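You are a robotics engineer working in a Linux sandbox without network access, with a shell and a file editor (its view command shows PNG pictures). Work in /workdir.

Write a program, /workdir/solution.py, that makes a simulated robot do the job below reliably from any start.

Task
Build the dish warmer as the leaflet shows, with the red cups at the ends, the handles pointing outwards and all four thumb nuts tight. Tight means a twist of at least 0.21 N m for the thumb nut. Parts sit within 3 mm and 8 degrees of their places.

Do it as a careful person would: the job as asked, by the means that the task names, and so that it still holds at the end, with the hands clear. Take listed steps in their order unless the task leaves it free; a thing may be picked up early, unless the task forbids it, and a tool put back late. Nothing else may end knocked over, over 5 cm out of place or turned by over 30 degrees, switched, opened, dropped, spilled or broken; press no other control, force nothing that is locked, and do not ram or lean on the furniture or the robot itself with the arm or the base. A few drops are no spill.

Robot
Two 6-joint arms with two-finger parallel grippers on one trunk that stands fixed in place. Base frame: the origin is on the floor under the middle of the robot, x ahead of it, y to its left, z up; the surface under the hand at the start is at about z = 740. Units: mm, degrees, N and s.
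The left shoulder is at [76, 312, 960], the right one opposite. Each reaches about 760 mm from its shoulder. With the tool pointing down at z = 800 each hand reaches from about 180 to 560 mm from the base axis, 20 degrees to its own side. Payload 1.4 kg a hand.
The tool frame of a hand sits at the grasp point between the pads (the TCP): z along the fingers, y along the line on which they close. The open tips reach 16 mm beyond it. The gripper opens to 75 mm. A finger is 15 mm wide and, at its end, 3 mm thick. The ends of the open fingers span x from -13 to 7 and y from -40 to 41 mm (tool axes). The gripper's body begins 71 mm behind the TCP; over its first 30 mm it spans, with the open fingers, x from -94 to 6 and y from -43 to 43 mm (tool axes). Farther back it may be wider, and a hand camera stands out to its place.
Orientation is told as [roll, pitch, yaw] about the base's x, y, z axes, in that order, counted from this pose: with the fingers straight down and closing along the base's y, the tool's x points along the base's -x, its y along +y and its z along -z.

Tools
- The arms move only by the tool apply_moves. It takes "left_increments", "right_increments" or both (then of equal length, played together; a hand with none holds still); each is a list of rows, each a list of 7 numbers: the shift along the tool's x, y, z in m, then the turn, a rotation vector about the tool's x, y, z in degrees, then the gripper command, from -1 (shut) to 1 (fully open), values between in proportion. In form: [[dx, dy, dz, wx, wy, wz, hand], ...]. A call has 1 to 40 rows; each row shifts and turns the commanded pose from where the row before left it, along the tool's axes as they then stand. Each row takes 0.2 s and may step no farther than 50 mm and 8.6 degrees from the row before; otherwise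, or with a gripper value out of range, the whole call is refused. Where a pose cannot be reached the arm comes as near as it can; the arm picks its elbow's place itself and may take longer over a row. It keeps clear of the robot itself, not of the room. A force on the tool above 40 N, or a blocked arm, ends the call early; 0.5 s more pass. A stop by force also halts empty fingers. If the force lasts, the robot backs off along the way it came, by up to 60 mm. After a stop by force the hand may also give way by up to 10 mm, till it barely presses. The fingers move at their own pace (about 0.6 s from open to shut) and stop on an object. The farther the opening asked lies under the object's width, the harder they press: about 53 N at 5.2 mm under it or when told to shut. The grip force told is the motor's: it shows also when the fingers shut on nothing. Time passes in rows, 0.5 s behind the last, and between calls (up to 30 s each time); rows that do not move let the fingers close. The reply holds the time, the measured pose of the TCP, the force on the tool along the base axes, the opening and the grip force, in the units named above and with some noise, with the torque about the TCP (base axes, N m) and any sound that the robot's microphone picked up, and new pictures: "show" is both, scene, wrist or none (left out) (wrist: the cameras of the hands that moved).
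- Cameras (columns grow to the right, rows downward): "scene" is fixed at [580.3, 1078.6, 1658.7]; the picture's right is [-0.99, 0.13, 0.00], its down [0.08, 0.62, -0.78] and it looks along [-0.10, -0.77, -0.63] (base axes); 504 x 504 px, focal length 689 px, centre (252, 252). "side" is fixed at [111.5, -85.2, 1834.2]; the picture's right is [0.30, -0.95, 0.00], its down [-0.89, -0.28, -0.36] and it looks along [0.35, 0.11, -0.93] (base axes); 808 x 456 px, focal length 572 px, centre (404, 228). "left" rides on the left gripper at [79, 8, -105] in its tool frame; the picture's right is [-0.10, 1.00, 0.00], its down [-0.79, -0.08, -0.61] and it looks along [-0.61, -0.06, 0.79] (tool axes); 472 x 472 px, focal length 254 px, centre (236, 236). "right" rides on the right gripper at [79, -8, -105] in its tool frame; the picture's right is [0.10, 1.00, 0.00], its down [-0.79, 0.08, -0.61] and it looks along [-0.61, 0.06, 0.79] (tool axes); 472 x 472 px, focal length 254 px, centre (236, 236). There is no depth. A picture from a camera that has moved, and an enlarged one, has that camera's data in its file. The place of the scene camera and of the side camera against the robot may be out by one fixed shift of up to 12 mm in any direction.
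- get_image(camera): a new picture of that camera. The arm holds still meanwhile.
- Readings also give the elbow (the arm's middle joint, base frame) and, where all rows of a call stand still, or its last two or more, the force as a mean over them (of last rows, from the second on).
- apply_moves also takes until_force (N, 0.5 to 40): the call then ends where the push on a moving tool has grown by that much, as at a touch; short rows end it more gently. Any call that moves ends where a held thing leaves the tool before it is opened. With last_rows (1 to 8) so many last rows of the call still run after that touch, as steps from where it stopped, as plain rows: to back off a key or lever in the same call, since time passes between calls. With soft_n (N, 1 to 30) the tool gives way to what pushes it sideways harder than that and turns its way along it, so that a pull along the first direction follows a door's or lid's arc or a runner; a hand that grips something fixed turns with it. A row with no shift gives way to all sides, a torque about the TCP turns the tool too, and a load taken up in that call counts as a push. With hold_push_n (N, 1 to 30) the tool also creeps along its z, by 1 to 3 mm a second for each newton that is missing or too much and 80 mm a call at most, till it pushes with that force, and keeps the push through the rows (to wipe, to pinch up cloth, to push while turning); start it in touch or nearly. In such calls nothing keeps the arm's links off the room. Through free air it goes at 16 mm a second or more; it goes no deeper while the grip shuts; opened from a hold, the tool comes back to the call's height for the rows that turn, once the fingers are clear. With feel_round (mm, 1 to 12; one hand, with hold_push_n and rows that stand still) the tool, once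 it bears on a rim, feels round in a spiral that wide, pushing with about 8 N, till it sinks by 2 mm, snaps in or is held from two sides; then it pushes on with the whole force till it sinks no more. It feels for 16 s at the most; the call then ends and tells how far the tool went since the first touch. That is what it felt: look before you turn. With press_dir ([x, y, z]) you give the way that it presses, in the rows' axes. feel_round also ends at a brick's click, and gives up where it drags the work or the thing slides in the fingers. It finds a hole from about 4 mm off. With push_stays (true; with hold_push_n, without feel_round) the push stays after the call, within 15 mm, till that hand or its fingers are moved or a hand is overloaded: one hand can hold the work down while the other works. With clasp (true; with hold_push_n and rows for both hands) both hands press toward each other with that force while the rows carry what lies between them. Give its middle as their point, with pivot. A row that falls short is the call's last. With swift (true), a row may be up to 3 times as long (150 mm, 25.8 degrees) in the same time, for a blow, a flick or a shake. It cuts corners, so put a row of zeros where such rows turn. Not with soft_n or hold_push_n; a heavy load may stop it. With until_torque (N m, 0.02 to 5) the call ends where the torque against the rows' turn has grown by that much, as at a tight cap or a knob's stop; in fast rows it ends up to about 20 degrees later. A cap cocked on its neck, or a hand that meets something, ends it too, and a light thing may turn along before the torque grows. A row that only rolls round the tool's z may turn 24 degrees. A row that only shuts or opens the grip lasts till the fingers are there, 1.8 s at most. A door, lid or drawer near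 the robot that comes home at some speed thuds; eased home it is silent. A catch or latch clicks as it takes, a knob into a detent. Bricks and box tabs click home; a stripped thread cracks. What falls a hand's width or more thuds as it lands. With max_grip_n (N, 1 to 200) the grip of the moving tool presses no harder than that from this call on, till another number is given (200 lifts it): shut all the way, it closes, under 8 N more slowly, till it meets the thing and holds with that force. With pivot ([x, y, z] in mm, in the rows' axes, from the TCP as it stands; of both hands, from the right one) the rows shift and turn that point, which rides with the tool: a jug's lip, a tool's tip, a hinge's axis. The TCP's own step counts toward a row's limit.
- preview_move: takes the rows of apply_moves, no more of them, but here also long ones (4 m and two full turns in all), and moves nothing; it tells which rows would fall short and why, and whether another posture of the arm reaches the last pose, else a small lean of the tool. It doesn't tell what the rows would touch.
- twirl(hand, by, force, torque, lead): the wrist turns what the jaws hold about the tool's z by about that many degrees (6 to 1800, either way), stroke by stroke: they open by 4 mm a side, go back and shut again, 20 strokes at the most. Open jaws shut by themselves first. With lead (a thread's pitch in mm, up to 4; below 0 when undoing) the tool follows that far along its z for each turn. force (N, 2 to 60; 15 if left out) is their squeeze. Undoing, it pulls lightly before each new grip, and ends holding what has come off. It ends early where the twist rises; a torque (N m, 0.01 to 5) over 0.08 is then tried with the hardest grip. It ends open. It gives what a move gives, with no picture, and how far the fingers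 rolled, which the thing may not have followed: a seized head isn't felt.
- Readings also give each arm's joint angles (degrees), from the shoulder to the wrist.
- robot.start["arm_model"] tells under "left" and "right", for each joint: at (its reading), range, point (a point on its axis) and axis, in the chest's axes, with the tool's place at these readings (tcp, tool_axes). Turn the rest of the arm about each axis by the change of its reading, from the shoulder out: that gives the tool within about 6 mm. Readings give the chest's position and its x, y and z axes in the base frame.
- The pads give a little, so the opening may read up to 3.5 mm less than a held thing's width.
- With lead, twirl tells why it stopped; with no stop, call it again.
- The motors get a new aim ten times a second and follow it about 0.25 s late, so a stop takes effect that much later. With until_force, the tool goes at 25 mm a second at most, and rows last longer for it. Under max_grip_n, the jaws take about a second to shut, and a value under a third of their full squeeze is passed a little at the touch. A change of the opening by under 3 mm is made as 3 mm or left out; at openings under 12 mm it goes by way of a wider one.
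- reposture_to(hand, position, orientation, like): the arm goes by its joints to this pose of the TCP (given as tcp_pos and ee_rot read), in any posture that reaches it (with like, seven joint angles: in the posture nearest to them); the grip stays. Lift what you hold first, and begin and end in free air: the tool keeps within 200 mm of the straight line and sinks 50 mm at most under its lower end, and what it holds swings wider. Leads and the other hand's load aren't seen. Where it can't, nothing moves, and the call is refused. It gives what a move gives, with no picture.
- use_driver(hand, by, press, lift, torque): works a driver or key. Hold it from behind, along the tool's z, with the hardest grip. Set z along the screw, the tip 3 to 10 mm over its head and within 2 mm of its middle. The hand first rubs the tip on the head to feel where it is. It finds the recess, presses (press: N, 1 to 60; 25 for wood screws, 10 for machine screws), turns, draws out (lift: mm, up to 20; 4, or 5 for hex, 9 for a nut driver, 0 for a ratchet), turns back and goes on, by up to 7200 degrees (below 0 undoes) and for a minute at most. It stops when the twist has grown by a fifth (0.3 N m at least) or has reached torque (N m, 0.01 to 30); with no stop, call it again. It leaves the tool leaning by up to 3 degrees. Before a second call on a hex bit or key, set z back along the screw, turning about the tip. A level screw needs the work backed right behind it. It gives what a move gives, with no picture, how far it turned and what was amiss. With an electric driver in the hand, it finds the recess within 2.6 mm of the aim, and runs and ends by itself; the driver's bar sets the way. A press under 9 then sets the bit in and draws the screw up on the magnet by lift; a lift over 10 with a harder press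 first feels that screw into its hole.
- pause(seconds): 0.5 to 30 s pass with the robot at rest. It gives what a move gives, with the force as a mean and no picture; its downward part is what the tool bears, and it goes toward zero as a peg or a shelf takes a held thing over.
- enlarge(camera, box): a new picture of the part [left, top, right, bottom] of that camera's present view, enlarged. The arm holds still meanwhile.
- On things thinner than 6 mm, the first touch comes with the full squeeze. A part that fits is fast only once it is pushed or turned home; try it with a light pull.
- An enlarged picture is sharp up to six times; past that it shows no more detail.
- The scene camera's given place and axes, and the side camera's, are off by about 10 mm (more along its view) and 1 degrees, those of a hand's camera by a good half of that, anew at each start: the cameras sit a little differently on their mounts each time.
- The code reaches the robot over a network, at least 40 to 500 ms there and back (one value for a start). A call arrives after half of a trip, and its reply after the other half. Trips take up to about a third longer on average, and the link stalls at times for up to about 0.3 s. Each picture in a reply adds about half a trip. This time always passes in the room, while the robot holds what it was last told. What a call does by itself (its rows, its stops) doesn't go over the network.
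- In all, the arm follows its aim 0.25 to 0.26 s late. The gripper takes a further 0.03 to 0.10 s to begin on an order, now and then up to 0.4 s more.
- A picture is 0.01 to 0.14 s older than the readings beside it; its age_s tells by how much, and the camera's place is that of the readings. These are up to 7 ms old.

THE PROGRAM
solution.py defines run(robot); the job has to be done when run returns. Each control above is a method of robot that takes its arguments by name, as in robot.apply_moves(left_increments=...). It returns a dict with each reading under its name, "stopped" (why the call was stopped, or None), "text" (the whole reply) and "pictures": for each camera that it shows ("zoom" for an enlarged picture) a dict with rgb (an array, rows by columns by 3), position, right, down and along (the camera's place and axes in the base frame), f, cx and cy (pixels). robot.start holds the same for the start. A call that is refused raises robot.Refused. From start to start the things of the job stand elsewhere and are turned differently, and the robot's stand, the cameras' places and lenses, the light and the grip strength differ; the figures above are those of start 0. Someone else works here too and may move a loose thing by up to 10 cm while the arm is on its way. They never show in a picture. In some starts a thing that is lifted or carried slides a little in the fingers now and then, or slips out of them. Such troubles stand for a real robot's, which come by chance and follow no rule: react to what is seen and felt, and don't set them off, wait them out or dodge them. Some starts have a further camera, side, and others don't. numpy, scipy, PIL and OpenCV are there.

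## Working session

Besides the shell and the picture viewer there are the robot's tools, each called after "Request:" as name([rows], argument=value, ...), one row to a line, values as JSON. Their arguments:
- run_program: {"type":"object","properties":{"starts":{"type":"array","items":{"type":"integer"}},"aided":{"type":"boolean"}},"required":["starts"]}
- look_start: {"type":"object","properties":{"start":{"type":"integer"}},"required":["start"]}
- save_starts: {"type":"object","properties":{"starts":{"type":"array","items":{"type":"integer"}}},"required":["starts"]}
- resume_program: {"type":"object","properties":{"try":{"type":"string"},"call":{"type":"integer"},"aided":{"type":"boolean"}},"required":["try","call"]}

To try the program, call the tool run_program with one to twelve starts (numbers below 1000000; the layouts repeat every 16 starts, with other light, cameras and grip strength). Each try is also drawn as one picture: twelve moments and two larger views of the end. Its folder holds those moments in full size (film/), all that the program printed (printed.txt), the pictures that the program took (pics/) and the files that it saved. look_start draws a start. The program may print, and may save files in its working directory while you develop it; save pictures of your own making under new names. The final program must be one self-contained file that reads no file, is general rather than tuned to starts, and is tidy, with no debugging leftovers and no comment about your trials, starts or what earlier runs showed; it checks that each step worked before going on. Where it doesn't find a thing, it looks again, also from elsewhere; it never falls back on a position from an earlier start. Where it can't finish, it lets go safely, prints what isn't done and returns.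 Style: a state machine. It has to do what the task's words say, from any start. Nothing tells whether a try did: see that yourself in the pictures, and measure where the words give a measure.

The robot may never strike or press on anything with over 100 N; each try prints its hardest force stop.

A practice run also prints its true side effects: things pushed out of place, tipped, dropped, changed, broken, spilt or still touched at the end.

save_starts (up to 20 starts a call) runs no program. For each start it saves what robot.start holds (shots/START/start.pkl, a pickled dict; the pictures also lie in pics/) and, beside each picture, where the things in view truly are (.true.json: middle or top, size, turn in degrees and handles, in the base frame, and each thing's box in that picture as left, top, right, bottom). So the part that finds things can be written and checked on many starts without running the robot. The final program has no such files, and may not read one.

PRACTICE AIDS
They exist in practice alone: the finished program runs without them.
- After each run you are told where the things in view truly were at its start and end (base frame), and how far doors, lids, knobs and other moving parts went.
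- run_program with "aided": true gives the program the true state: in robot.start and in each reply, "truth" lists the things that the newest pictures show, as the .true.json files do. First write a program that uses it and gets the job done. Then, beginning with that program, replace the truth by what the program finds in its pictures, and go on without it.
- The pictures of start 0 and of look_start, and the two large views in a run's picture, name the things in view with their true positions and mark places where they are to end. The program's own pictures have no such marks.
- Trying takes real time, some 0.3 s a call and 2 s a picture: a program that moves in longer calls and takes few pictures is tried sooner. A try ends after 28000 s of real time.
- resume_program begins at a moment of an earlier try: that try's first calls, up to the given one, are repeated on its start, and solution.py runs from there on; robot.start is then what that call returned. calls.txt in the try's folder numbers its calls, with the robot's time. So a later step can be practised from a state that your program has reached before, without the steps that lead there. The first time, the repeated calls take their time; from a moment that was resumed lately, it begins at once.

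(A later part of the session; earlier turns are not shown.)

```bash
cd /workdir; sed -n 322,395p dev/src/70_job.py; cat dev/src/40_arm.py
```

```text
        self.rig.glide({arm: route @ inv(arm.load.frame) @ arm.tool for arm in self.holders()}, pace, free)

    def let_go(self, rise):
        """Opens the hands that hold something and takes them up and away."""
        arms = self.holders()
        for arm in arms:
            arm.load, arm.burden = None, 0.0
        self.rig.jaws({arm: min(arm.opening + LOOSE + 2, 75) for arm in arms}, relax=True)
        self.rig.glide({arm: [shifted(arm.tool, 10 * Z), shifted(arm.tool, rise * Z)] for arm in arms})

    def lift(self, arm, free=True):
        """Draws what the hand holds straight up, off any peg or rod that it may be on."""
        rise = 22.0
        rods = place(self.base.frame, RODS + np.clip(arm.load.frame[2, 3] - TABLE, 0, ROD_TOP) * Z)
        if clearance(rods, 0, arm.load.solids, 1, -np.inf).min() < 0:
            rise = max(rise, TABLE + ROD_TOP + 10 - arm.load.skin[:, 2].min())
        way = [shifted(arm.tool, rise * Z), shifted(backed_off(arm.tool), (rise - 22) * Z)]
        self.rig.glide({arm: way}, free=free)

    def see_load(self, arm, view=None):
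        view = view or self.rig.look(arm, arm.load.skin, 12)
        if not arm.load.track(view, self.screens(), SLIP, SLID):
            raise Setback(f"the {arm.load.kind.name} cannot be made out in the hand")
        log('    in hand', *(lambda g: (g[:3, 3], g[:3, 2]))(inv(arm.tool) @ arm.load.frame))  #dev

    def pick(self):
        plan = self.plan
        self.take(plan.thing, {plan.arm: plan.pick}, plan.width)
        self.lift(plan.arm)
        self.see_load(plan.arm)
        return State.FIT if plan.rest is None else State.SET_DOWN

    def set_down(self):
        arm, thing = self.plan.arm, self.plan.arm.load
        self.travel(arm, shifted(self.plan.put, 25 * Z))
        seen = thing.track(self.rig.look(arm, thing.skin, 15), self.screens(), SLIP, SLID)
        self.carry(shifted(thing.kind.nearest(self.plan.rest, thing.frame), np.outer([8, -3], Z)), 5)
        self.let_go(45)
        self.settle(thing)
        self.loose.append(thing)
        if not seen:
            self.lose(thing)
        return State.CHOOSE

    # ---- moving the base and the grid with both hands

    def haul(self, thing, goals):
        risk, grasps, route = plan_shift(self.arms, thing, goals, self.solids(thing))
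        if not np.isfinite(risk):
            raise Setback(f"the {thing.kind.name} cannot be moved")
        log('  haul', risk, route[-1][:3, 3], heading(route[-1]), 'height', route[0][2, 3] - thing.frame[2, 3])  #dev
        self.take(thing, {arm: thing.frame @ grasp for arm, grasp in grasps.items()}, thing.kind.sites[0].width)
        motions = route @ inv(thing.frame)
        starts = {arm: arm.tool for arm in self.arms}
        for part in (motions[:1], motions[:1], motions[1:-1], shifted(motions[-1:], -3 * Z)):
            self.rig.glide({arm: part @ starts[arm] for arm in self.arms}, 8, free=False)
            log('    weight', *[(arm.command - arm.joints, arm.sag(arm.joints)) for arm in self.arms])  #dev
        thing.frame = route[-1]
        if thing is not self.base:
            self.loose.append(thing)
        self.let_go(60)
        for arm in self.arms:
            self.rig.anchor(arm)
        arm = self.arms[0]
        seen = replace(thing, doubt=ROUGH)
        if seen.track(self.rig.look(arm), self.screens(thing), CREEP, MOVED):
            thing.frame = seen.frame
            self.settle(thing)

    def shift(self):
        self.haul(self.base, [(shifted(spin(turn), [x, y, TABLE]), abs(x - 350) / 400 + abs(y) / 300)
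                              for turn in (-90, 90) for x in range(330, 371, 10) for y in range(-40, 41, 10)])
        return State.CHOOSE


# ---------------------------------------------------------------- the arms

STIFFNESS = np.array([1.4, 1.4, 1.4, 0.7, 0.2, 0.2])    # of the joints, in N m a degree


class Setback(Exception):
    """A step has not gone as it was meant to."""


class Stopped(Setback):
    """The robot has ended a move early."""


class Chain:
    """An arm's kinematics as its motors read them: yaw, three pitches, wrist yaw and roll."""

    def __init__(self, model, chest):
        real = [0, 1, 3, 4, 5, 6]
        self.zero, self.limits = np.array(model["at"])[real], np.array(model["range"])[real]
        self.axes = unit(np.array(model["axis"])[real])
        self.points = np.array(model["point"])[real] + chest
        axes = Rotation.from_matrix(np.array(model["tool_axes"]).T).as_matrix()
        self.tool = pose(np.add(model["tcp"], chest), axes)
        if self.axes[5] @ axes[:, 2] < 0:    # in both arms, the roll counts the way that a nut tightens
            self.axes[5], self.zero[5], self.limits[5] = -self.axes[5], -self.zero[5], -self.limits[5, ::-1]
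        self.wrist = self.points[4] + self.axes[4] * (self.axes[4] @ (self.points[5] - self.points[4]))

    def forward(self, joints):
        out = np.eye(4)
        for k, (axis, point) in enumerate(zip(self.axes, self.points)):
            turn = rot(np.multiply.outer(joints[..., k] - self.zero[k], axis))
            out = out @ pose(point - turn @ point, turn)
        return out @ self.tool

    def inverse(self, tool):
        """Joint angles with the elbow up; it stays a little bent where the pose is out of reach."""
        def about(axis, a, b):
            flat = np.sum(a * b, -1) - np.sum(a * axis, -1) * np.sum(b * axis, -1)
            return np.degrees(np.arctan2(np.sum(np.cross(a, b) * axis, -1), flat))

        def turned(axis, degrees):
            return rot(np.multiply.outer(degrees, axis))

        def flat(v):
            return v - np.multiply.outer(v @ pitch, pitch)

        yaw, pitch, _, _, swivel, roll = self.axes
        foot, shoulder, elbow, cuff = self.points[:4]
        moved = tool @ inv(self.tool)
        wrist = place(moved, self.wrist) - foot
        q1 = about(yaw, self.wrist - foot, wrist)
        back = turned(yaw, -q1)
        rotation, wrist = back @ moved[..., :3, :3], (back @ wrist[..., None])[..., 0] + foot
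        side = np.cross(swivel, roll) @ pitch
        q5 = np.degrees(np.arcsin(np.clip(rotation @ roll @ pitch, -1, 1))
                        - np.arcsin(roll @ pitch)) * np.sign(side)
        total = about(pitch, turned(swivel, q5) @ roll, rotation @ roll)
        rest = turned(swivel, -q5) @ turned(pitch, -total) @ rotation
        q6 = about(roll, swivel, rest @ swivel)
        reach = flat(wrist - turned(pitch, total) @ (self.wrist - cuff) - shoulder)
        upper, lower = flat(elbow - shoulder), flat(cuff - elbow)
        cosine = (np.sum(reach ** 2, -1) - upper @ upper - lower @ lower) / (
            2 * np.linalg.norm(upper) * np.linalg.norm(lower))
        bend = about(pitch, upper, lower)
        q3 = np.sign(bend) * np.degrees(np.arccos(np.clip(cosine, -1, 0.994))) - bend
        q2 = about(pitch, upper + turned(pitch, q3) @ lower, reach)
        return wrap(np.stack([q1, q2, q3, total - q2 - q3, q5, q6], -1) + self.zero)


def read_pose(reply, hand):
    turn = Rotation.from_euler("xyz", reply[hand + "_ee_rot"], degrees=True).as_matrix()
    return pose(reply[hand + "_tcp_pos"], turn @ DOWN)


def read_camera(picture):
    axes = np.array([picture[name] for name in ("right", "down", "along")]).T
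    return pose(picture["position"], Rotation.from_matrix(axes).as_matrix())


def lead(joints, way):
    """How far the command has to lead each joint before it follows this way against its friction."""
    stretch = np.sin(joints[..., 1:2] * RAD) * np.eye(6)[1]
    return ([0, -0.05, -0.2, -0.03, 0, 0] - 0.4 * stretch
            + way * ([0.24, 0.88, 0.9, 0.74, 0.87, 0.8] + 0.92 * stretch))


class Arm:
    """One arm: where it is read to be, where it is told to be, and where it truly is."""

    def __init__(self, hand, start):
        self.hand, self.side = hand, 1 if hand == "left" else -1
        self.chain = Chain(start["arm_model"][hand], np.array(start["chest position"]))
        self.picture = start["pictures"][hand]
        self.given_mount = inv(read_pose(start, hand)) @ read_camera(self.picture)
        self.errors = np.zeros(18)    # joint offsets, then steps of the arm's stand and camera
        self.load, self.burden = None, 0.0    # the thing in the hand, and the weight borne
        self.mishaps = []                     # poses of the tool at which something has failed
        self.read(start)
        self.command, self.jaws = self.joints, self.opening

    def read(self, reply):
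        joints = self.chain.inverse(read_pose(reply, self.hand))
        if self.load:
            self.load.move(self.tool_at(joints) @ inv(self.tool))
        self.joints = joints
        self.posture = list(reply[self.hand + "_joint angles"])
        self.opening = reply[self.hand + "_grip_width"]
        self.twist = reply[self.hand + "_wrist_torque"][2]

    def stand(self, errors):
        foot = pose(self.chain.points[0])
        return nudged(foot, errors[6:12]) @ inv(foot)

    def tool_at(self, joints, errors=None):
        errors = self.errors if errors is None else errors
        return self.stand(errors) @ self.chain.forward(joints + errors[:6])

    def camera_at(self, joints, errors):
        return self.tool_at(joints, errors) @ nudged(self.given_mount, errors[12:])

    @property
    def tool(self):
        return self.tool_at(self.joints)

    @property
    def mount(self):
        return nudged(self.given_mount, self.errors[12:])

    def joints_for(self, tool):
        return self.chain.inverse(inv(self.stand(self.errors)) @ tool) - self.errors[:6]

    def room(self, joints):
        """Degrees left to a joint's limit, or to a stretched or folded elbow; negative if none."""
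        low, high = self.chain.limits.T + [[3, 3, 18.5, 3, 12, 3], [-3, -3, -36, -3, -12, -3]]
        return np.minimum((joints - low) / [1, 1, 3, 1, 1, 1], high - joints).min(-1)

    def sag(self, joints):
        """How far the burden bends the joints at each of these postures."""
        rise = self.chain.forward(joints[..., None, :] + 0.01 * np.eye(6))[..., 2, 3]
        lever = (rise - self.chain.forward(joints)[..., None, 2, 3]) / (0.01 * RAD) / 1000
        return self.burden * lever / STIFFNESS

    def paced(self, path):
        """Postures along a finely given path, as far apart as one row may take them."""
        tools = self.chain.forward(path)
        steps = gap(tools[:-1], tools[1:])
        rows = np.maximum(np.linalg.norm(steps[:, :3], axis=1) / (28 if self.load else 42),
                          np.linalg.norm(steps[:, 3:], axis=1) / 7.5)
        reached = np.r_[0, rows.cumsum()]
        share = np.linspace(0, reached[-1], int(reached[-1]) + 2)[1:]
        return np.column_stack([np.interp(share, reached, joint) for joint in path.T])

    def commands(self, path):
        """The joint commands that take the arm along a path in spite of its friction."""
        path = np.vstack([self.joints, path])
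        steps = np.diff(path, axis=0)
        ways = np.sign(steps) * (abs(steps) > 0.02) * (np.ptp(path, axis=0) > 0.08)
        for k in range(1, len(ways)):
            ways[k] = np.where(ways[k] == 0, ways[k - 1], ways[k])
        self.way = ways[-1]  #dev
        return path + self.sag(path) + lead(path, np.vstack([ways[0], ways]))

    def rows(self, track):
        """Joint commands as the rows of a move."""
        tools = self.chain.forward(track)
        steps = inv(tools[:-1]) @ tools[1:]
        grip = np.full(len(steps), np.clip(self.jaws / 37.5 - 1, -1, 1))
        return np.c_[steps[:, :3, 3] / 1000, rotvec(steps[:, :3, :3]), grip]


class Rig:
    """Sends the arms' moves to the robot and takes the pictures of the hand cameras."""

    def __init__(self, robot):
        self.robot = robot
        self.arms = {hand: Arm(hand, robot.start) for hand in HANDS}

    def call(self, name, **arguments):
        reply = getattr(self.robot, name)(**arguments)
        called(self, name, arguments, reply)  #dev
        for arm in self.arms.values():
            if arm.hand + "_tcp_pos" in reply:
                arm.read(reply)
            if reply["stopped"] and arm.hand + "_increments" in arguments:
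                arm.command = arm.joints
        for arm in self.arms.values():
            if arm.load and arm.opening < 4:
                raise Setback(f"the {arm.load.kind.name} has slipped out of the hand")
        return reply

    def anchor(self, arm):
        """Makes the robot's own command known again; the hand has to be in free air."""
        tool = arm.chain.forward(arm.joints)
        turn = Rotation.from_matrix(tool[:3, :3] @ DOWN).as_euler("xyz", degrees=True)
        arm.command = arm.joints
        self.call("reposture_to", hand=arm.hand, position=tool[:3, 3].tolist(),
                  orientation=turn.tolist(), like=arm.posture)

    def play(self, commands, rest=0, **options):
        """Runs the arms' joint commands together."""
        length = max(len(c) for c in commands.values())
        tracks = {arm: np.vstack([arm.command, c, np.tile(c[-1], (length - len(c) + rest, 1))])
                  for arm, c in commands.items()}
        turn = 25.5 if options.get("swift") else 8.5
        while True:
            rows = {arm: arm.rows(track) for arm, track in tracks.items()}
            long = np.flatnonzero(np.any([
                (np.linalg.norm(r[:, :3], axis=1) > 0.049) | (np.linalg.norm(r[:, 3:6], axis=1) > turn)
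                for r in rows.values()], 0))
            if not len(long):
                break
            tracks = {arm: np.insert(t, long + 1, (t[long] + t[long + 1]) / 2, 0)
                      for arm, t in tracks.items()}
        for first in range(0, len(next(iter(rows.values()))), 40):
            reply = self.call("apply_moves", **options, **{
                arm.hand + "_increments": r[first:first + 40].tolist() for arm, r in rows.items()})
            if reply["stopped"] or "out of reach" in reply["text"]:
                for arm in tracks:
                    arm.command = arm.joints
                raise Stopped(reply["stopped"] or "an arm has fallen short of its way")
        for arm, track in tracks.items():
            arm.command = track[-1]

    def follow(self, paths, free=True, **options):
        """Takes the arms along paths of joint angles; free says that they touch nothing."""
        before = {arm: arm.joints for arm in paths}  #dev
        paths = {arm: path.clip(*(arm.chain.limits + [2, -2]).T) for arm, path in paths.items()}
        self.play({arm: arm.commands(path) for arm, path in paths.items()}, 2, **options)
        for arm in paths:
            log('   ', arm.hand, len(paths[arm]), 'free' if free else 'touch', 'miss', gap(arm.tool_at(paths[arm][-1]), arm.tool), 'lead', arm.command - arm.joints, 'F', self.last[arm.hand + '_contact_force'], 'w', arm.opening)  #dev
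            record(arm, before[arm], paths[arm], free)  #dev
            if free and not close(arm.tool, arm.tool_at(paths[arm][-1]), 18, 4):
                raise Setback("an arm has not got where it was sent")

    def glide(self, goals, pace=14.0, free=True):
        """Takes the tools in step along straight lines, each through its list of poses."""
        paths, tools = {arm: [] for arm in goals}, {arm: arm.tool for arm in goals}
        for stage in zip(*goals.values()):
            steps = np.array([gap(tools[arm], goal) for arm, goal in zip(goals, stage)])
            count = int(max(np.linalg.norm(steps[:, :3], axis=1).max() / pace,
                            np.linalg.norm(steps[:, 3:], axis=1).max() / 5)) + 1
            for arm, step, goal in zip(goals, steps, stage):
                line = nudged(tools[arm], np.outer(np.arange(1, count + 1) / count, step))
                paths[arm] += list(arm.joints_for(line))
                tools[arm] = goal
        self.follow({arm: np.array(path) for arm, path in paths.items()}, free)

    def home_in(self, goals):
        """Takes the tools to poses close by, making up for what they fall short; says if they got there."""
        more = dict.fromkeys(goals, ORIGIN)
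        for allowed in (2.2, 2.7, 3.5, 5):
            self.glide({arm: [shifted(goal, more[arm])] for arm, goal in goals.items()}, 6, free=False)
            misses = {arm: gap(arm.tool, goal)[:3] for arm, goal in goals.items()}
            if all(np.linalg.norm(miss @ arm.tool[:3, :3] * [1, 0.6, 1]) < allowed
                   for arm, miss in misses.items()):
                return True
            more = {arm: np.clip(more[arm] + 0.4 * misses[arm], -6, 6) for arm in goals}
        return False

    def jaws(self, openings, relax=False, squeeze=200):
        """Opens or shuts the hands; relax takes off whatever the arms press with."""
        if relax:
            self.play({arm: arm.joints[None] + lead(arm.joints, 0) for arm in openings})
        for arm, opening in openings.items():
            arm.jaws = opening
        self.play({arm: arm.command[None] for arm in openings}, 1, max_grip_n=squeeze)

    def look(self, arm, points=None, margin=0.0, box=None):
        """A view of the hand's camera, enlarged round the points or to a box if given."""
        camera = arm.tool @ arm.mount
        if points is not None:
            view = View(arm.picture, camera)
            pixels = view.project(points)
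            depth = np.linalg.norm(points - view.eye, axis=1).min()
            half = np.clip(np.ptp(pixels, axis=0).max() / 2 + margin * view.f / depth, 75, 236)
            middle = np.clip((pixels.min(0) + pixels.max(0)) / 2, half, view.size - half)
            box = np.r_[middle - half, middle + half]
        if box is None:
            picture = self.call("get_image", camera=arm.hand)["pictures"][arm.hand]
        else:
            box = [int(round(edge)) for edge in box]
            picture = self.call("enlarge", camera=arm.hand, box=box)["pictures"]["zoom"]
        return View(picture, camera, hand_screens(arm.opening) @ inv(arm.tool))
```

```bash
cd /workdir; cat dev/src/25_parts.py dev/src/33_kinds.py dev/src/35_find.py; cat /tmp/t.py; ls dev
```

```text
# ---------------------------------------------------------------- the parts

ORIGIN = np.zeros(3)
UP, UNDER, OUT, IN = (0, 1), (0, -1), (1, 0), (-1, 0)
PLATE, ROD_TOP = 14.4, 105.0
RODS = np.array([[x, y, 0.0] for x in (-145, 145) for y in (45, -45)])
RINGS = np.array([[x, 12, 0.0] for x in (-90, -30, 30, 90)])
PEG = np.array([0, -44, 0.0])


def base_shape():
    """The origin lies on the table under the plate's middle, and x runs along the plate."""
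    shape = Shape(3.0, 0.25)
    shape.solid(corners((-165, -65, 0), (165, 65, PLATE)))
    for s in (-1, 1):
        shape.line((-162, 65 * s, PLATE), (162, 65 * s, PLATE), Z, s * Y, bevel=3.0)
        shape.line((165 * s, -62, PLATE), (165 * s, 62, PLATE), Z, s * X, bevel=3.0)
    for ring, (radius, wall) in itertools.product(RINGS, ((24.2, IN), (27.7, OUT))):
        shape.circle(ring + (PLATE + 4) * Z, radius, UP, wall, shading=1)
        shape.circle(ring + PLATE * Z, radius, UNDER, wall, shading=1, weight=0.6)
    for rod in RODS:
        shape.flank(rod + (PLATE + 2) * Z, 3.95, ROD_TOP - 3, 3.95, weight=0.7)
        shape.circle(rod + ROD_TOP * Z, 3.0, UP, (1, 1), weight=0.5)
        shape.drum(rod, 4.1, PLATE, ROD_TOP)
    shape.flank(PEG + PLATE * Z, 3.95, PLATE + 13, 3.95)
    shape.drum(PEG, 4.1, PLATE, PLATE + 14)
    return shape


def round_shape(radius, height, holes=(0.0, 0.0)):
    """A drum about its middle, with holes in its top and bottom."""
    shape = Shape(2.0)
    for hole, z, face in zip(holes, (height / 2, -height / 2), (UP, UNDER)):
        shape.circle(z * Z, radius, face, OUT)
        if hole:
            shape.circle(z * Z, hole, face, face)
    shape.flank(-height / 2 * Z, radius, height / 2, radius)
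    shape.drum(ORIGIN, radius, -height / 2, height / 2)
    return shape


def nut_shape():
    """A fluted disc on a boss; the origin lies at half its height."""
    shape = Shape(1.5)
    shape.circle(7 * Z, 13.3, UP, OUT)
    shape.circle(7 * Z, 4.1, UP, UP, weight=2)
    shape.circle(-2.1 * Z, 13.3, UNDER, OUT, weight=0.7)
    shape.circle(-7 * Z, 7.9, UNDER, OUT)
    shape.circle(-7 * Z, 4.1, UNDER, UNDER)
    shape.flank(-1 * Z, 13.8, 6, 13.8, weight=0.5)
    shape.drum(ORIGIN, 13.8, -2.1, 7)
    shape.drum(ORIGIN, 7.9, -7, -2.1)
    return shape


def snuffer_shape():
    """The origin lies where the straight foot goes over into the cone."""
    shape = Shape(1.5)
    shape.circle(-12 * Z, 12.0, UNDER, OUT)
    shape.circle(-12 * Z, 4.5, UNDER, UNDER)
    profile = [(-12, 12.0), (0, 12.0), (18, 4.0), (23, 5.5)]
    for (low, radius), (high, top_radius) in zip(profile, profile[1:]):
        shape.flank(low * Z, radius, high, top_radius)
    shape.circle(23 * Z, 5.5, (0.4, 1), (1, -0.3))
    shape.drum(ORIGIN, 12.0, -12, 0)
    shape.drum(ORIGIN, 12.0, 0, 25, 4.0)
    return shape


def grid_shape():
    """Its ends count for more than its long bars, which look the same all along."""
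    shape = Shape(1.5)
    for rod, s in itertools.product(RODS, (-1, 1)):
        shape.circle(rod + 6 * s * Z, 4.75, (0, s), (0, s))
    shape.pitch = 3.0
    for x in (-145, 145):
        shape.bar((x - 11, -60, -6), (x + 11, 60, 6), 0.0)
    shape.pitch = 12.0
    for y in (-56, -19, 19, 56):
        shape.bar((-134, y - 4, -6), (134, y + 4, 6), 0.6, along=[0])
    return shape


def handle_shape():
    """The origin lies in the middle of the bar with the holes, and x points to the grip."""
    shape = Shape(3.0)
    shape.bar((-11, -60, -5), (11, 60, 5), 0.0)
    shape.bar((36.5, -40, -5), (52, 40, 11), 3.0)
    for s in (-1, 1):
        shape.bar((11, 32 * s - 5, -5), (36.5, 32 * s + 5, 5), 0.6, along=[0])
        shape.circle(45 * s * Y + 5 * Z, 4.75, UP, UP)
        shape.circle(45 * s * Y - 5 * Z, 4.75, UNDER, UNDER)
    return shape


def board_shape(length, pegs):
    """One of the boards that the parts are laid out on; the origin lies in its top."""
    shape = Shape(5.0)
    shape.solid(corners((-95, -length / 2, -8), (95, length / 2, 0)))
    for s in (-1, 1):
        shape.line((95 * s, -length / 2, 0), (95 * s, length / 2, 0), Z, s * X, shading=1)
        shape.line((-95, s * length / 2, 0), (95, s * length / 2, 0), Z, s * Y, shading=1)
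    for peg in np.array(pegs, float):
        shape.flank(peg, 3.5, 10, 3.5, weight=2)
        shape.drum(peg, 4.5, 0, 12)
    return shape


def finger_outline(opening):
    """The dark outline of both fingers as the hand's camera sees it, in the tool's frame."""
    shape = Shape(1.5)
    back = [(6.2, 3.1, 13.4), (6.2, 7.5, -11.6), (6.3, 11.6, -21.6), (6.3, 18.0, -36.5)]
    face = [(-9.0, 0.1, 11.4), (-22.0, 0.4, -2.8), (-30.0, 1.0, -11.8)]
    tip = [(7.3, 0.6, 14.1), (7.3, 2.5, 14.1)]
    for s in (-1, 1):
        for line, outside, count in ((back, s * Y, 1), (face, -s * Y, 1), (tip, Z, 6)):
            points = (np.array(line) + opening / 2 * Y) * [1, s, 1]
            for start, end in zip(points, points[1:]):
                shape.line(start, end, outside, (X - Z + outside) / 3, shading=1, weight=count)
    return shape



# ---------------------------------------------------------------- kinds of things and their seats

@dataclass
class Site:
    """Two opposite faces that the fingers can hold: their middle, normal, distance and height."""
    point: np.ndarray
    axis: np.ndarray
    width: float
    height: float


@dataclass(eq=False)
class Kind:
    name: str
    shape: Shape
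    colour: str
    count: int
    rests: list                  # how it may rest: a tilt about its x, and headings worth trying
    lean: float                  # how far it may lean beyond that
    sites: tuple = ()
    round: bool = False
    mirror: np.ndarray = None    # an axis about which half a turn changes nothing
    weight: float = 0.0

    def resting(self):
        """Its resting poses over the origin of the table."""
        for tilt, headings in self.rests:
            frame = spin(tilt, X)
            frame[2, 3] = TABLE - place(frame, self.shape.skin)[:, 2].min()
            yield from spin(np.array(headings, float)) @ frame

    def alike(self, frame):
        """The poses in which it looks as in this one."""
        frames = frame[None]
        if self.round:
            frames = frame @ spin(np.degrees(np.arctan2(frame[2, 1], frame[2, 0])) + every(15))
        if self.mirror is not None:
            frames = np.concatenate([frames, frames @ spin(180, self.mirror)])
        return frames

    def nearest(self, goal, frame):
        """Of the poses in which it looks as in the goal, the one least turned from the frame."""
        goals = [goal] if self.mirror is None else [goal, goal @ spin(180, self.mirror)]
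        if self.round:
            goals = [pose(g[:3, 3], rot(swing(frame[:3, 2], g[:3, 2])) @ frame[:3, :3]) for g in goals]
        return min(goals, key=lambda g: np.linalg.norm(gap(frame, g)[3:]))


def every(step, end=360):
    return np.arange(0.0, end, step)


UPRIGHT = (0, [0])
NUT_HEIGHT, PITCH = 14.0, 1.5
BASE = Kind("base", base_shape(), "green", 1, [(0, every(6))], 0.5, weight=22.0, sites=[
    Site(rod + 86 * Z, axis, 8, 0) for rod in RODS for axis in disc(1, 0, 18)[:9]])
RED_CUP, BLUE_CUP = (
    Kind(colour + " cup", round_shape(23.5, 20, (20.6, 0)), colour, 2, [UPRIGHT], 8,
         [Site(ORIGIN, Y, 47, 20)], round=True) for colour in ("red", "blue"))
LIGHT = Kind("tea light", round_shape(19, 16), "white", 4, [UPRIGHT], 8,
             [Site(ORIGIN, Y, 38, 16)], round=True)
SNUFFER = Kind("snuffer", snuffer_shape(), "brass", 1, [UPRIGHT, (90, every(24))], 8,
               [Site(-6 * Z, Y, 24, 12)], round=True)
PILLAR = Kind("pillar", round_shape(10, 55, (4.5, 4.5)), "white", 4, [UPRIGHT, (90, every(15, 180))],
              5, [Site(ORIGIN, Y, 20, 55), Site(ORIGIN, Z, 55, 0)], round=True, mirror=Y)
GRID = Kind("grid", grid_shape(), "black", 1, [(0, every(4, 180))], 1, mirror=Z, weight=2.0, sites=[
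    Site(np.array([x, y, 0]), X, 22, 12) for x in (-145, 145) for y in (-37.5, 0, 37.5)])
HANDLE = Kind("handle", handle_shape(), "brown", 2, [(0, every(9))], 4, [
    Site(ORIGIN, X, 22, 10), Site(np.array([44.2, 0, 3]), X, 15.5, 16),
    Site(np.array([24, 32, 0]), Y, 10, 10), Site(np.array([24, -32, 0]), Y, 10, 10)])
NUT = Kind("thumb nut", nut_shape(), "brass", 4, [UPRIGHT, (40, every(45))], 8,
           [Site(2.5 * Z, Y, 27.6, 9)], round=True)
BOARDS = [Kind("board", board_shape(length, pegs), "pale", 1, [(0, every(4, 33) - 16)], 0.5)
          for length, pegs in ((280, [(69, y, 0) for y in (-105, -35, 35, 105)]), (240, [(11, -96, 0)]))]
PARTS = [RED_CUP, BLUE_CUP, LIGHT, SNUFFER, PILLAR, GRID, HANDLE, NUT]


@dataclass(eq=False)
class Seat:
    """The place of a part on the base."""
    kind: Kind
    frame: np.ndarray
    entry: float         # how far over its seat the part first meets what takes it
    drop: float = 1.0    # how far over its seat it may be let go
    lean: float = 6.0    # how far it may lean till the nuts press it down
    thread: float = 0.0  # how far it has to be screwed down

    def holds(self, thing, base):
        step = gap(self.kind.nearest(base.frame @ self.frame, thing.frame), thing.frame)
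        return (np.linalg.norm(step[:2]) < 3 and -3 < step[2] < 3 + self.thread + self.lean / 12
                and np.linalg.norm(step[3:]) < self.lean)


def seats():
    """All the seats, in the order of the leaflet."""
    pillar_top = PLATE + 55
    grid_top, handle_top = pillar_top + 12, pillar_top + 22
    cups = zip((RED_CUP, BLUE_CUP, BLUE_CUP, RED_CUP), RINGS)
    return (
        [Seat(kind, pose(ring + (PLATE + 10) * Z), 4, 0) for kind, ring in cups]
        + [Seat(LIGHT, pose(ring + (PLATE + 20) * Z), 8, 1) for ring in RINGS]
        + [Seat(SNUFFER, pose(PEG + (PLATE + 12) * Z), 14, 2)]
        + [Seat(PILLAR, pose(rod + (PLATE + 27.5) * Z), ROD_TOP - PLATE, 2) for rod in RODS]
        + [Seat(GRID, pose((pillar_top + 6) * Z), ROD_TOP - pillar_top)]
        + [Seat(HANDLE, spin(turn) @ pose((145, 0, grid_top + 5)), ROD_TOP - grid_top, 2, lean=13)
           for turn in (0, 180)]
        + [Seat(NUT, pose(rod + (handle_top + NUT_HEIGHT / 2) * Z), ROD_TOP - handle_top, 6, thread=8)
           for rod in RODS])


# ---------------------------------------------------------------- finding things

SLACK = spread(0.7, 0.7, 0.2, 0.2)    # how well the pose of a calibrated camera is known
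EXACT = spread(0.1, 0.1, 0.02, 0.02)


def lit_patches(shape, frame):
    """The patches of a shape that face the lamps, and their normals."""
    normals = shape.patches[1] @ frame[:3, :3].T
    return place(frame, shape.patches[0])[normals[:, 2] > 0.6], normals[normals[:, 2] > 0.6]


@dataclass(eq=False)
class Thing:
    kind: Kind
    frame: np.ndarray
    doubt: np.ndarray = None
    merit: float = 0.0

    @property
    def solids(self):
        return self.kind.shape.solids_at(self.frame)

    @property
    def skin(self):
        return place(self.frame, self.kind.shape.skin)

    def move(self, motion):
        turn = np.kron(np.eye(2), motion[:3, :3])
        self.frame, self.doubt = motion @ self.frame, turn @ self.doubt @ turn.T

    def fitted(self, view, screens, searches, more=0.0):
        doubt = self.doubt + about(view.eye, self.frame, SLACK) + more
        return best_fit(view, self.kind.shape, self.frame, doubt, screens, searches)

    def sighted(self, view, screens, searches):
        """Fits the thing in a view; the support is cut down where the colour is wrong."""
        fitted = self.fitted(view, screens, searches)
        points, normals = lit_patches(self.kind.shape, fitted.frame)
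        points = points[(np.sum(normals * unit(view.eye - points), 1) > 0.2)
                        & view.inside(view.project(points))]
        points = points[::len(points) // 60 + 1]
        points = points[~hidden(points, view.eye, np.concatenate([view.screens, screens]))]
        if len(points) > 5:
            share = sample(view.coloured(self.kind.colour), view.project(points)[None]).mean() / 255
            fitted.support *= min(1, 0.5 + share)
        return fitted

    def update(self, frame, blur):
        gain = self.doubt @ np.linalg.inv(self.doubt + blur)
        self.frame = nudged(self.frame, gain @ gap(self.frame, frame))
        self.doubt = self.doubt - gain @ self.doubt

    def weigh(self, views, screens=NOTHING):
        """Refines the pose in all the views that show it, and notes how well they bear it out."""
        sums = np.array([0.2, 0.5])
        for view in views:
            if view.inside(view.project(self.skin)).any():
                fitted = self.sighted(view, screens, searches=1)
                if fitted.seen > 0.3:
                    sums += fitted.seen ** 2 * np.array([fitted.support, 1])
                    if fitted.support > 0.5:
                        self.update(fitted.frame, blur_of(fitted, view.eye, SLACK))
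        self.merit = sums[0] / sums[1]

    def track(self, view, screens, drift, jump, least=0.48):
        """Follows the thing into a new view; it has drifted a little, or else it has jumped."""
        self.doubt = self.doubt + drift
        fitted = self.fitted(view, screens, 2)
        for more in (jump * spread(1, 1, 0, 0), jump):
            if fitted.support < 0.78:
                wider = self.fitted(view, screens, 3, more)
                fitted = wider if wider.merit > fitted.merit + 0.03 else fitted
        log('    track', self.kind.name, 'sup %.2f seen %.2f' % (fitted.support, fitted.seen), gap(self.frame, fitted.frame), shot(view, self.kind, fitted.frame, screens))  #dev
        if fitted.support < least or fitted.seen < 0.04:
            return False
        step, blur = gap(self.frame, fitted.frame), blur_of(fitted, view.eye, EXACT)
        if step @ np.linalg.solve(self.doubt + blur, step) > 20:
            self.doubt = self.doubt + jump
        self.update(fitted.frame, blur)
        self.merit = fitted.support
        return True

    def overlaps(self, other):
        """Whether the two would have to go through one another."""
        if np.linalg.norm(gap(self.frame, other.frame)[:3]) > 250:
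            return False
        if (self.kind in BOARDS) != (other.kind in BOARDS):
            return False
        return any((clearance(place(a.frame, a.kind.shape.core), 0, b.solids, 0, -np.inf) < -2.5).any()
                   for a, b in ((self, other), (other, self)))


def solids_of(things):
    return np.concatenate([NOTHING] + [thing.solids for thing in things])


def scan(view, kind, level=0.0):
    """Resting poses at which the colours and edges of a view suggest a thing, the best first."""
    shape, found = kind.shape, []
    size = np.ptp(shape.skin, axis=0).max()
    stride = 2 if size < 100 else 3 if size < 200 else 4
    mask = cv2.erode(view.coloured(kind.colour), np.ones((2, 2)))
    rows, columns = np.nonzero(cv2.dilate(mask, np.ones((stride ** 2 + 1,) * 2))[::stride, ::stride])
    pixels = np.c_[columns, rows] * stride
    for rest in shifted(np.array(list(kind.resting())), level * Z):
        tops = lit_patches(shape, rest)[0]
        mark = tops.mean(0) if kind in BOARDS else min(tops, key=lambda p: np.hypot(p[0], p[1]))
        spots = view.on_level(pixels, mark[2] + (4 if size < 200 else 0)) - mark
        spots = spots[(spots[:, 0] > 130) & (spots[:, 0] < 790) & (abs(spots[:, 1]) < 680)]
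        cells = (spots[:, :2] // max(70, size / 2)) @ [1, 1000]
        for steps in (spots[cells == key] for key in np.unique(cells)):
            middle = steps.mean(0)
            trace = Trace(view, shape, shifted(rest, middle), most=70 if size < 200 else 120)
            if trace.seen > 0.25 and len(trace.keep) > 10:
                score = trace.match(np.c_[steps - middle, 0 * steps], stride) * min(1, 0.5 + trace.seen)
                for _ in range(2):
                    best = score.argmax()
                    found.append((score[best], shifted(rest, steps[best])))
                    score[np.linalg.norm(steps - steps[best], axis=1) < 25] = -1
    chosen = []
    for score, frame in sorted(found, key=lambda item: -item[0])[:300]:
        near = [other for other in chosen if np.linalg.norm(frame[:3, 3] - other[:3, 3]) < 22]
        if score > 0.12 and len(near) < 3 and all(
                np.linalg.norm(gap(frame, other)[3:]) > 20 for other in near):
            chosen.append(frame)
    return chosen[:8 + 2 * kind.count]


def suggestions(view, kind, level):
    """The things of a kind that one view seems to show at about this height over the table."""
    if (kind, level) not in view.suggestions:
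        view.suggestions[kind, level] = things = []
        for frame in scan(view, kind, level):
            thing = Thing(kind, frame, spread(4, 4, kind.lean, 5))
            fitted = thing.sighted(view, NOTHING, 0)
            if fitted.support > 0.52 and fitted.seen > 0.3:
                thing.update(fitted.frame, blur_of(fitted, view.eye, SLACK))
                things.append(replace(thing, merit=fitted.merit))
    return [replace(thing) for thing in view.suggestions[kind, level]]


def compatible(things, known):
    """The things of the greatest merit that can all be there together, the surest first."""
    clash = lru_cache(maxsize=None)(Thing.overlaps)

    def admitted(order):
        found = []
        for thing in order:
            fellows = sum(other.kind is thing.kind for other in [*known, *found])
            if fellows < thing.kind.count and not any(clash(thing, other) for other in found):
                found.append(thing)
        return found

    ranked, best = sorted(things, key=lambda thing: -thing.merit), []
    for thing in ranked:
        best = max(best, admitted([thing, *best, *ranked]),
                   key=lambda found: sum(one.merit - 0.5 for one in found))
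    return sorted(best, key=lambda thing: -thing.merit)


def identify(views, kinds, known, levels=(0.0,)):
    """The things of these kinds that the views show besides the known ones."""
    candidates = [thing for case in itertools.product(views, kinds, levels) for thing in suggestions(*case)]
    weighed, screens = [], solids_of(thing for thing in known if thing.kind not in BOARDS)
    for thing in sorted(candidates, key=lambda thing: -thing.merit):
        twins = [other for other in weighed if other.kind is thing.kind and other.overlaps(thing)]
        if len(twins) < 3 and not any(thing.overlaps(other) for other in known):
            thing.weigh(views, screens)
            weighed.append(thing)
    return compatible([thing for thing in weighed if thing.merit > 0.52], known)
import sys; sys.argv=['x']
import os; os.chdir('/tmp')
src=open('/workdir/solution.py').read(); exec(src)
import pickle
class Rb: 
    class Refused(Exception): pass
DEV['robot']=Rb
job,state,_=U(open('/workdir/runs/033_start19/state0674.pkl','rb')).load()
for arm,nut in ((job.arms[0],[387,141,837.]),(job.arms[0],[297,141,837.]),(job.arms[1],[387,-148,837.])):
    arc=arc_over(arm,np.array(nut))
    d=np.gradient(arc,axis=0)
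    fr=(lead(arc,1)-lead(arc,0))*STIFFNESS
    for k in range(0,len(arc),15): print(arm.hand, arc[k].round(), d[k].round(2), (abs(d[k])*fr[k]).round(2), (abs(d[k])*fr[k]).sum().round(2))
    print(arm.chain.points[5], arm.chain.tool[:3,3])
build.sh
data.py
devlog.py
dims.py
ed.py
exp_head.py
fing.py
fing2.py
geo.py
kin0.py
kinds.py
l.sh
lib0.py
load.py
moves.py
p.sh
resume.txt
show.py
src
stat.py
t_board.py
t_body.py
t_body2.py
t_body3.py
t_body4.py
t_find.py
t_nut.py
t_plan.py
t_sv.py
util.py
x1.py
x2.py
x3.py
x4.py
x5.py
x6.py
x7.py
zoom.py
```

```bash
cd /workdir; sed -n 303,324p dev/src/70_job.py; cat dev/load.py dev/devlog.py dev/build.sh; ls runs/036_start39 runs/036_start43 runs/036_start38 | grep -v pics | head -120
```

```text
        self.lost = thing
        if not self.rig.home_in(tools):
            raise Setback(f"the fingers do not get down round the {thing.kind.name}")
        self.rig.jaws(dict.fromkeys(tools, 0))
        log('    gripped', [arm.opening for arm in tools], width)  #dev
        if any(not -5 < arm.opening - width < 3 for arm in tools):
            raise Setback(f"the fingers have missed the {thing.kind.name}")
        for arm in tools:
            arm.load = replace(seen[arm], doubt=spread(2, 1.5, *[3 if len(tools) == 1 else 1] * 2))
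            arm.burden = thing.kind.weight / len(tools)
        self.lost, self.origin = None, thing.frame
        if thing in self.loose:
            self.loose.remove(thing)

    def holders(self):
        return [arm for arm in self.arms if arm.load]

    def carry(self, route, pace=14.0, free=False):
        """Takes the held thing through these poses."""
        self.rig.glide({arm: route @ inv(arm.load.frame) @ arm.tool for arm in self.holders()}, pace, free)

    def let_go(self, rise):
"""exec the source parts into the caller's namespace (dev only)"""
import glob,os
os.environ.setdefault('OMP_NUM_THREADS','1')
def log(*a): pass
def shot(*a,**k): return ''
for _f in sorted(glob.glob('/workdir/dev/src/*.py')): exec(compile(open(_f).read(),_f,'exec'))
exec(open('/workdir/dev/util.py').read())
import time
def cam_of(p): return pose(p['position'],Rotation.from_matrix(np.array([p['right'],p['down'],p['along']]).T).as_matrix())
def overlay(view,items,im=None,s=1,col=(255,0,255),screens=NOTHING):
    if im is None: im=cv2.resize(view.rgb,None,fx=s,fy=s,interpolation=cv2.INTER_CUBIC)
    for shape,frame in items:
        t=Trace(view,shape,frame,screens)
        for p in t.pixels: cv2.circle(im,(int((p[0]+.5)*s*8-4),int((p[1]+.5)*s*8-4)),7,col,-1,cv2.LINE_AA,3)
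    return im

# ---- dev only: logging, pictures, checkpoints
import pickle, time, sys, os, types
np.set_printoptions(precision=2, suppress=True, linewidth=250)
LOG = open('log.txt', 'w', buffering=1); SHOTS = open('shots.pkl', 'wb'); TEXT = open('text.txt', 'w', buffering=1); DEV = dict(calls=0, shots=0, time=0)
def log(*a): print(*['%.2f' % x if isinstance(x, float) else x for x in a], file=LOG)
def keep(view, **k):
    return dict(rgb=cv2.imencode('.png', view.rgb)[1], f=view.f, cx=view.centre[0] + .5, cy=view.centre[1] + .5, camera=view.camera, screens=view.screens, **k)
def shot(view, kind=None, frame=None, screens=NOTHING, tag=''):
    pickle.dump(keep(view, kind=kind and kind.name, frame=frame, more=screens.astype(np.float32), tag=tag, call=DEV['calls']), SHOTS); SHOTS.flush(); DEV['shots'] += 1
    return '#%d' % (DEV['shots'] - 1)
def called(rig, name, arguments, reply):
    DEV['calls'] += 1; DEV['time'] = reply.get('time', DEV['time'])
    if 'left_tcp_pos' in reply: rig.last = {k: v for k, v in reply.items() if k not in ('pictures', 'truth')}
    rest = [l for l in reply['text'].split('\n') if not l.startswith(('left_', 'right_', 'chest', 'time'))]
    if name not in ('enlarge', 'get_image'): TEXT.write('%d %s %s\n' % (DEV['calls'], name, rest))
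    if name == 'twirl' or reply.get('stopped'): log('    !!', name, reply.get('stopped'), '|', ' '.join(l for l in reply['text'].split('\n') if not l.startswith(('left_', 'right_', 'chest', 'time')))[:400])
    for k in reply:
        if 'sound' in k or 'heard' in k: log('    !! sound', k, reply[k])
ALLKINDS = lambda: [BASE] + PARTS + BOARDS
class P(pickle.Pickler):
    def persistent_id(self, o):
        if isinstance(o, Kind): return 'K%d' % ALLKINDS().index(o)
        if isinstance(o, type) and globals().get(o.__name__) is o and o.__module__ == __name__: return 'C' + o.__name__
        if o is DEV.get('robot'): return 'R'
        if o is DEV['robot'].Refused: return 'X'
        if isinstance(o, State): return 'S' + o.name
    def reducer_override(self, o):
        if not isinstance(o, type) and type(o).__module__ == __name__ and hasattr(o, '__dict__') and not callable(o):
            return object.__new__, (type(o),), {k: v for k, v in o.__dict__.items() if k not in ('views',)}
        return NotImplemented
class U(pickle.Unpickler):
    def persistent_load(self, p):
        return ALLKINDS()[int(p[1:])] if p[0] == 'K' else globals()[p[1:]] if p[0] == 'C' else State[p[1:]] if p[0] == 'S' else DEV['robot'].Refused if p == 'X' else DEV['robot']
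def checkpoint(job, state):
    DEV['robot'] = job.rig.robot
    log('==', state.name, 'call', DEV['calls'], 't', DEV['time'], 'cpu', time.process_time())
    if state.name in ('CHOOSE', 'FIT', 'TIGHTEN', 'SURVEY'):
        with open('state%04d.pkl' % DEV['calls'], 'wb') as f: P(f).dump((job, state, DEV['calls']))
def resumed(robot):
    DEV['robot'] = robot
    if robot.start.get('time', 0) > 0.5:
        job, state, DEV['calls'] = U(open(open('/workdir/dev/resume.txt').read().strip(), 'rb')).load()
        for a in job.arms: a.__dict__.setdefault('mishaps', [])
        for k in ('lost', 'origin'): job.__dict__.setdefault(k, None)
        for a in job.arms: a.posture = list(robot.start[a.hand + '_joint angles']) if a.hand + '_joint angles' in robot.start else getattr(a, 'posture', None)
        for a in job.arms:
            c = a.chain
            if c.axes[5] @ c.tool[:3, 2] < 0:
                c.axes[5] *= -1; c.zero[5] *= -1
                for n in ('joints', 'command', 'errors'): v = getattr(a, n).copy(); v[5] *= -1; setattr(a, n, v)
        job.troubles = Setback, robot.Refused
        fresh = seats(); job.todo = fresh[len(fresh) - len(job.todo):]; job.filled = fresh[:len(job.filled)]
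        return job, state
    return Job(robot), State.CALIBRATE
MOVES = open('moves.pkl', 'wb')
def record(arm, before, path, free):
    pickle.dump(dict(hand=arm.hand, before=before, path=path, free=free, way=arm.way, command=arm.command, joints=arm.joints, sag=arm.sag(arm.joints), call=DEV['calls']), MOVES); MOVES.flush()
#!/bin/bash
# build.sh [stop] : dev build (with logging); build.sh final : the tidy program
cd /workdir
if [ "$1" = final ]; then cat dev/src/*.py | grep -v '#dev$' | sed 's/  #final$//' > solution.py
else (cat dev/src/*.py | grep -v '#final$'; cat dev/devlog.py; echo "DEV['stop'] = ${1:-99}"; [ -n "$2" ] && cat $2) > solution.py; fi
python3 -m py_compile solution.py && wc -l solution.py
runs/036_start38:
calls.txt
film
film.png
log.txt
moves.pkl
printed.txt
shots.pkl
solution.py
state0045.pkl
state0083.pkl
state0102.pkl
state0110.pkl
state0120.pkl
state0127.pkl
state0137.pkl
state0144.pkl
state0154.pkl
state0162.pkl
state0172.pkl
state0179.pkl
state0191.pkl
state0199.pkl
state0209.pkl
state0216.pkl
state0226.pkl
state0234.pkl
state0247.pkl
state0256.pkl
state0269.pkl
state0278.pkl
state0293.pkl
state0300.pkl
state0313.pkl
state0317.pkl
state0324.pkl
state0335.pkl
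state0337.pkl
state0343.pkl
state0350.pkl
state0363.pkl
state0372.pkl
state0410.pkl
state0417.pkl
state0428.pkl
state0442.pkl
state0451.pkl
state0464.pkl
state0472.pkl
state0479.pkl
state0485.pkl
state0494.pkl
state0500.pkl
state0506.pkl
text.txt

runs/036_start39:
calls.txt
film
film.png
log.txt
moves.pkl
printed.txt
shots.pkl
solution.py
state0045.pkl
state0064.pkl
state0066.pkl
state0068.pkl
state0070.pkl
state0072.pkl
state0074.pkl
state0076.pkl
state0078.pkl
state0080.pkl
text.txt

runs/036_start43:
calls.txt
film
film.png
log.txt
moves.pkl
printed.txt
shots.pkl
solution.py
state0045.pkl
state0083.pkl
state0102.pkl
state0110.pkl
state0120.pkl
state0127.pkl
state0137.pkl
state0145.pkl
state0157.pkl
state0164.pkl
state0174.pkl
state0182.pkl
state0194.pkl
state0203.pkl
state0215.pkl
state0222.pkl
state0232.pkl
state0242.pkl
state0258.pkl
state0263.pkl
state0268.pkl
state0270.pkl
state0274.pkl
state0276.pkl
state0280.pkl
state0282.pkl
state0286.pkl
state0288.pkl
state0292.pkl
state0294.pkl
state0298.pkl
state0300.pkl
state0304.pkl
state0306.pkl
```

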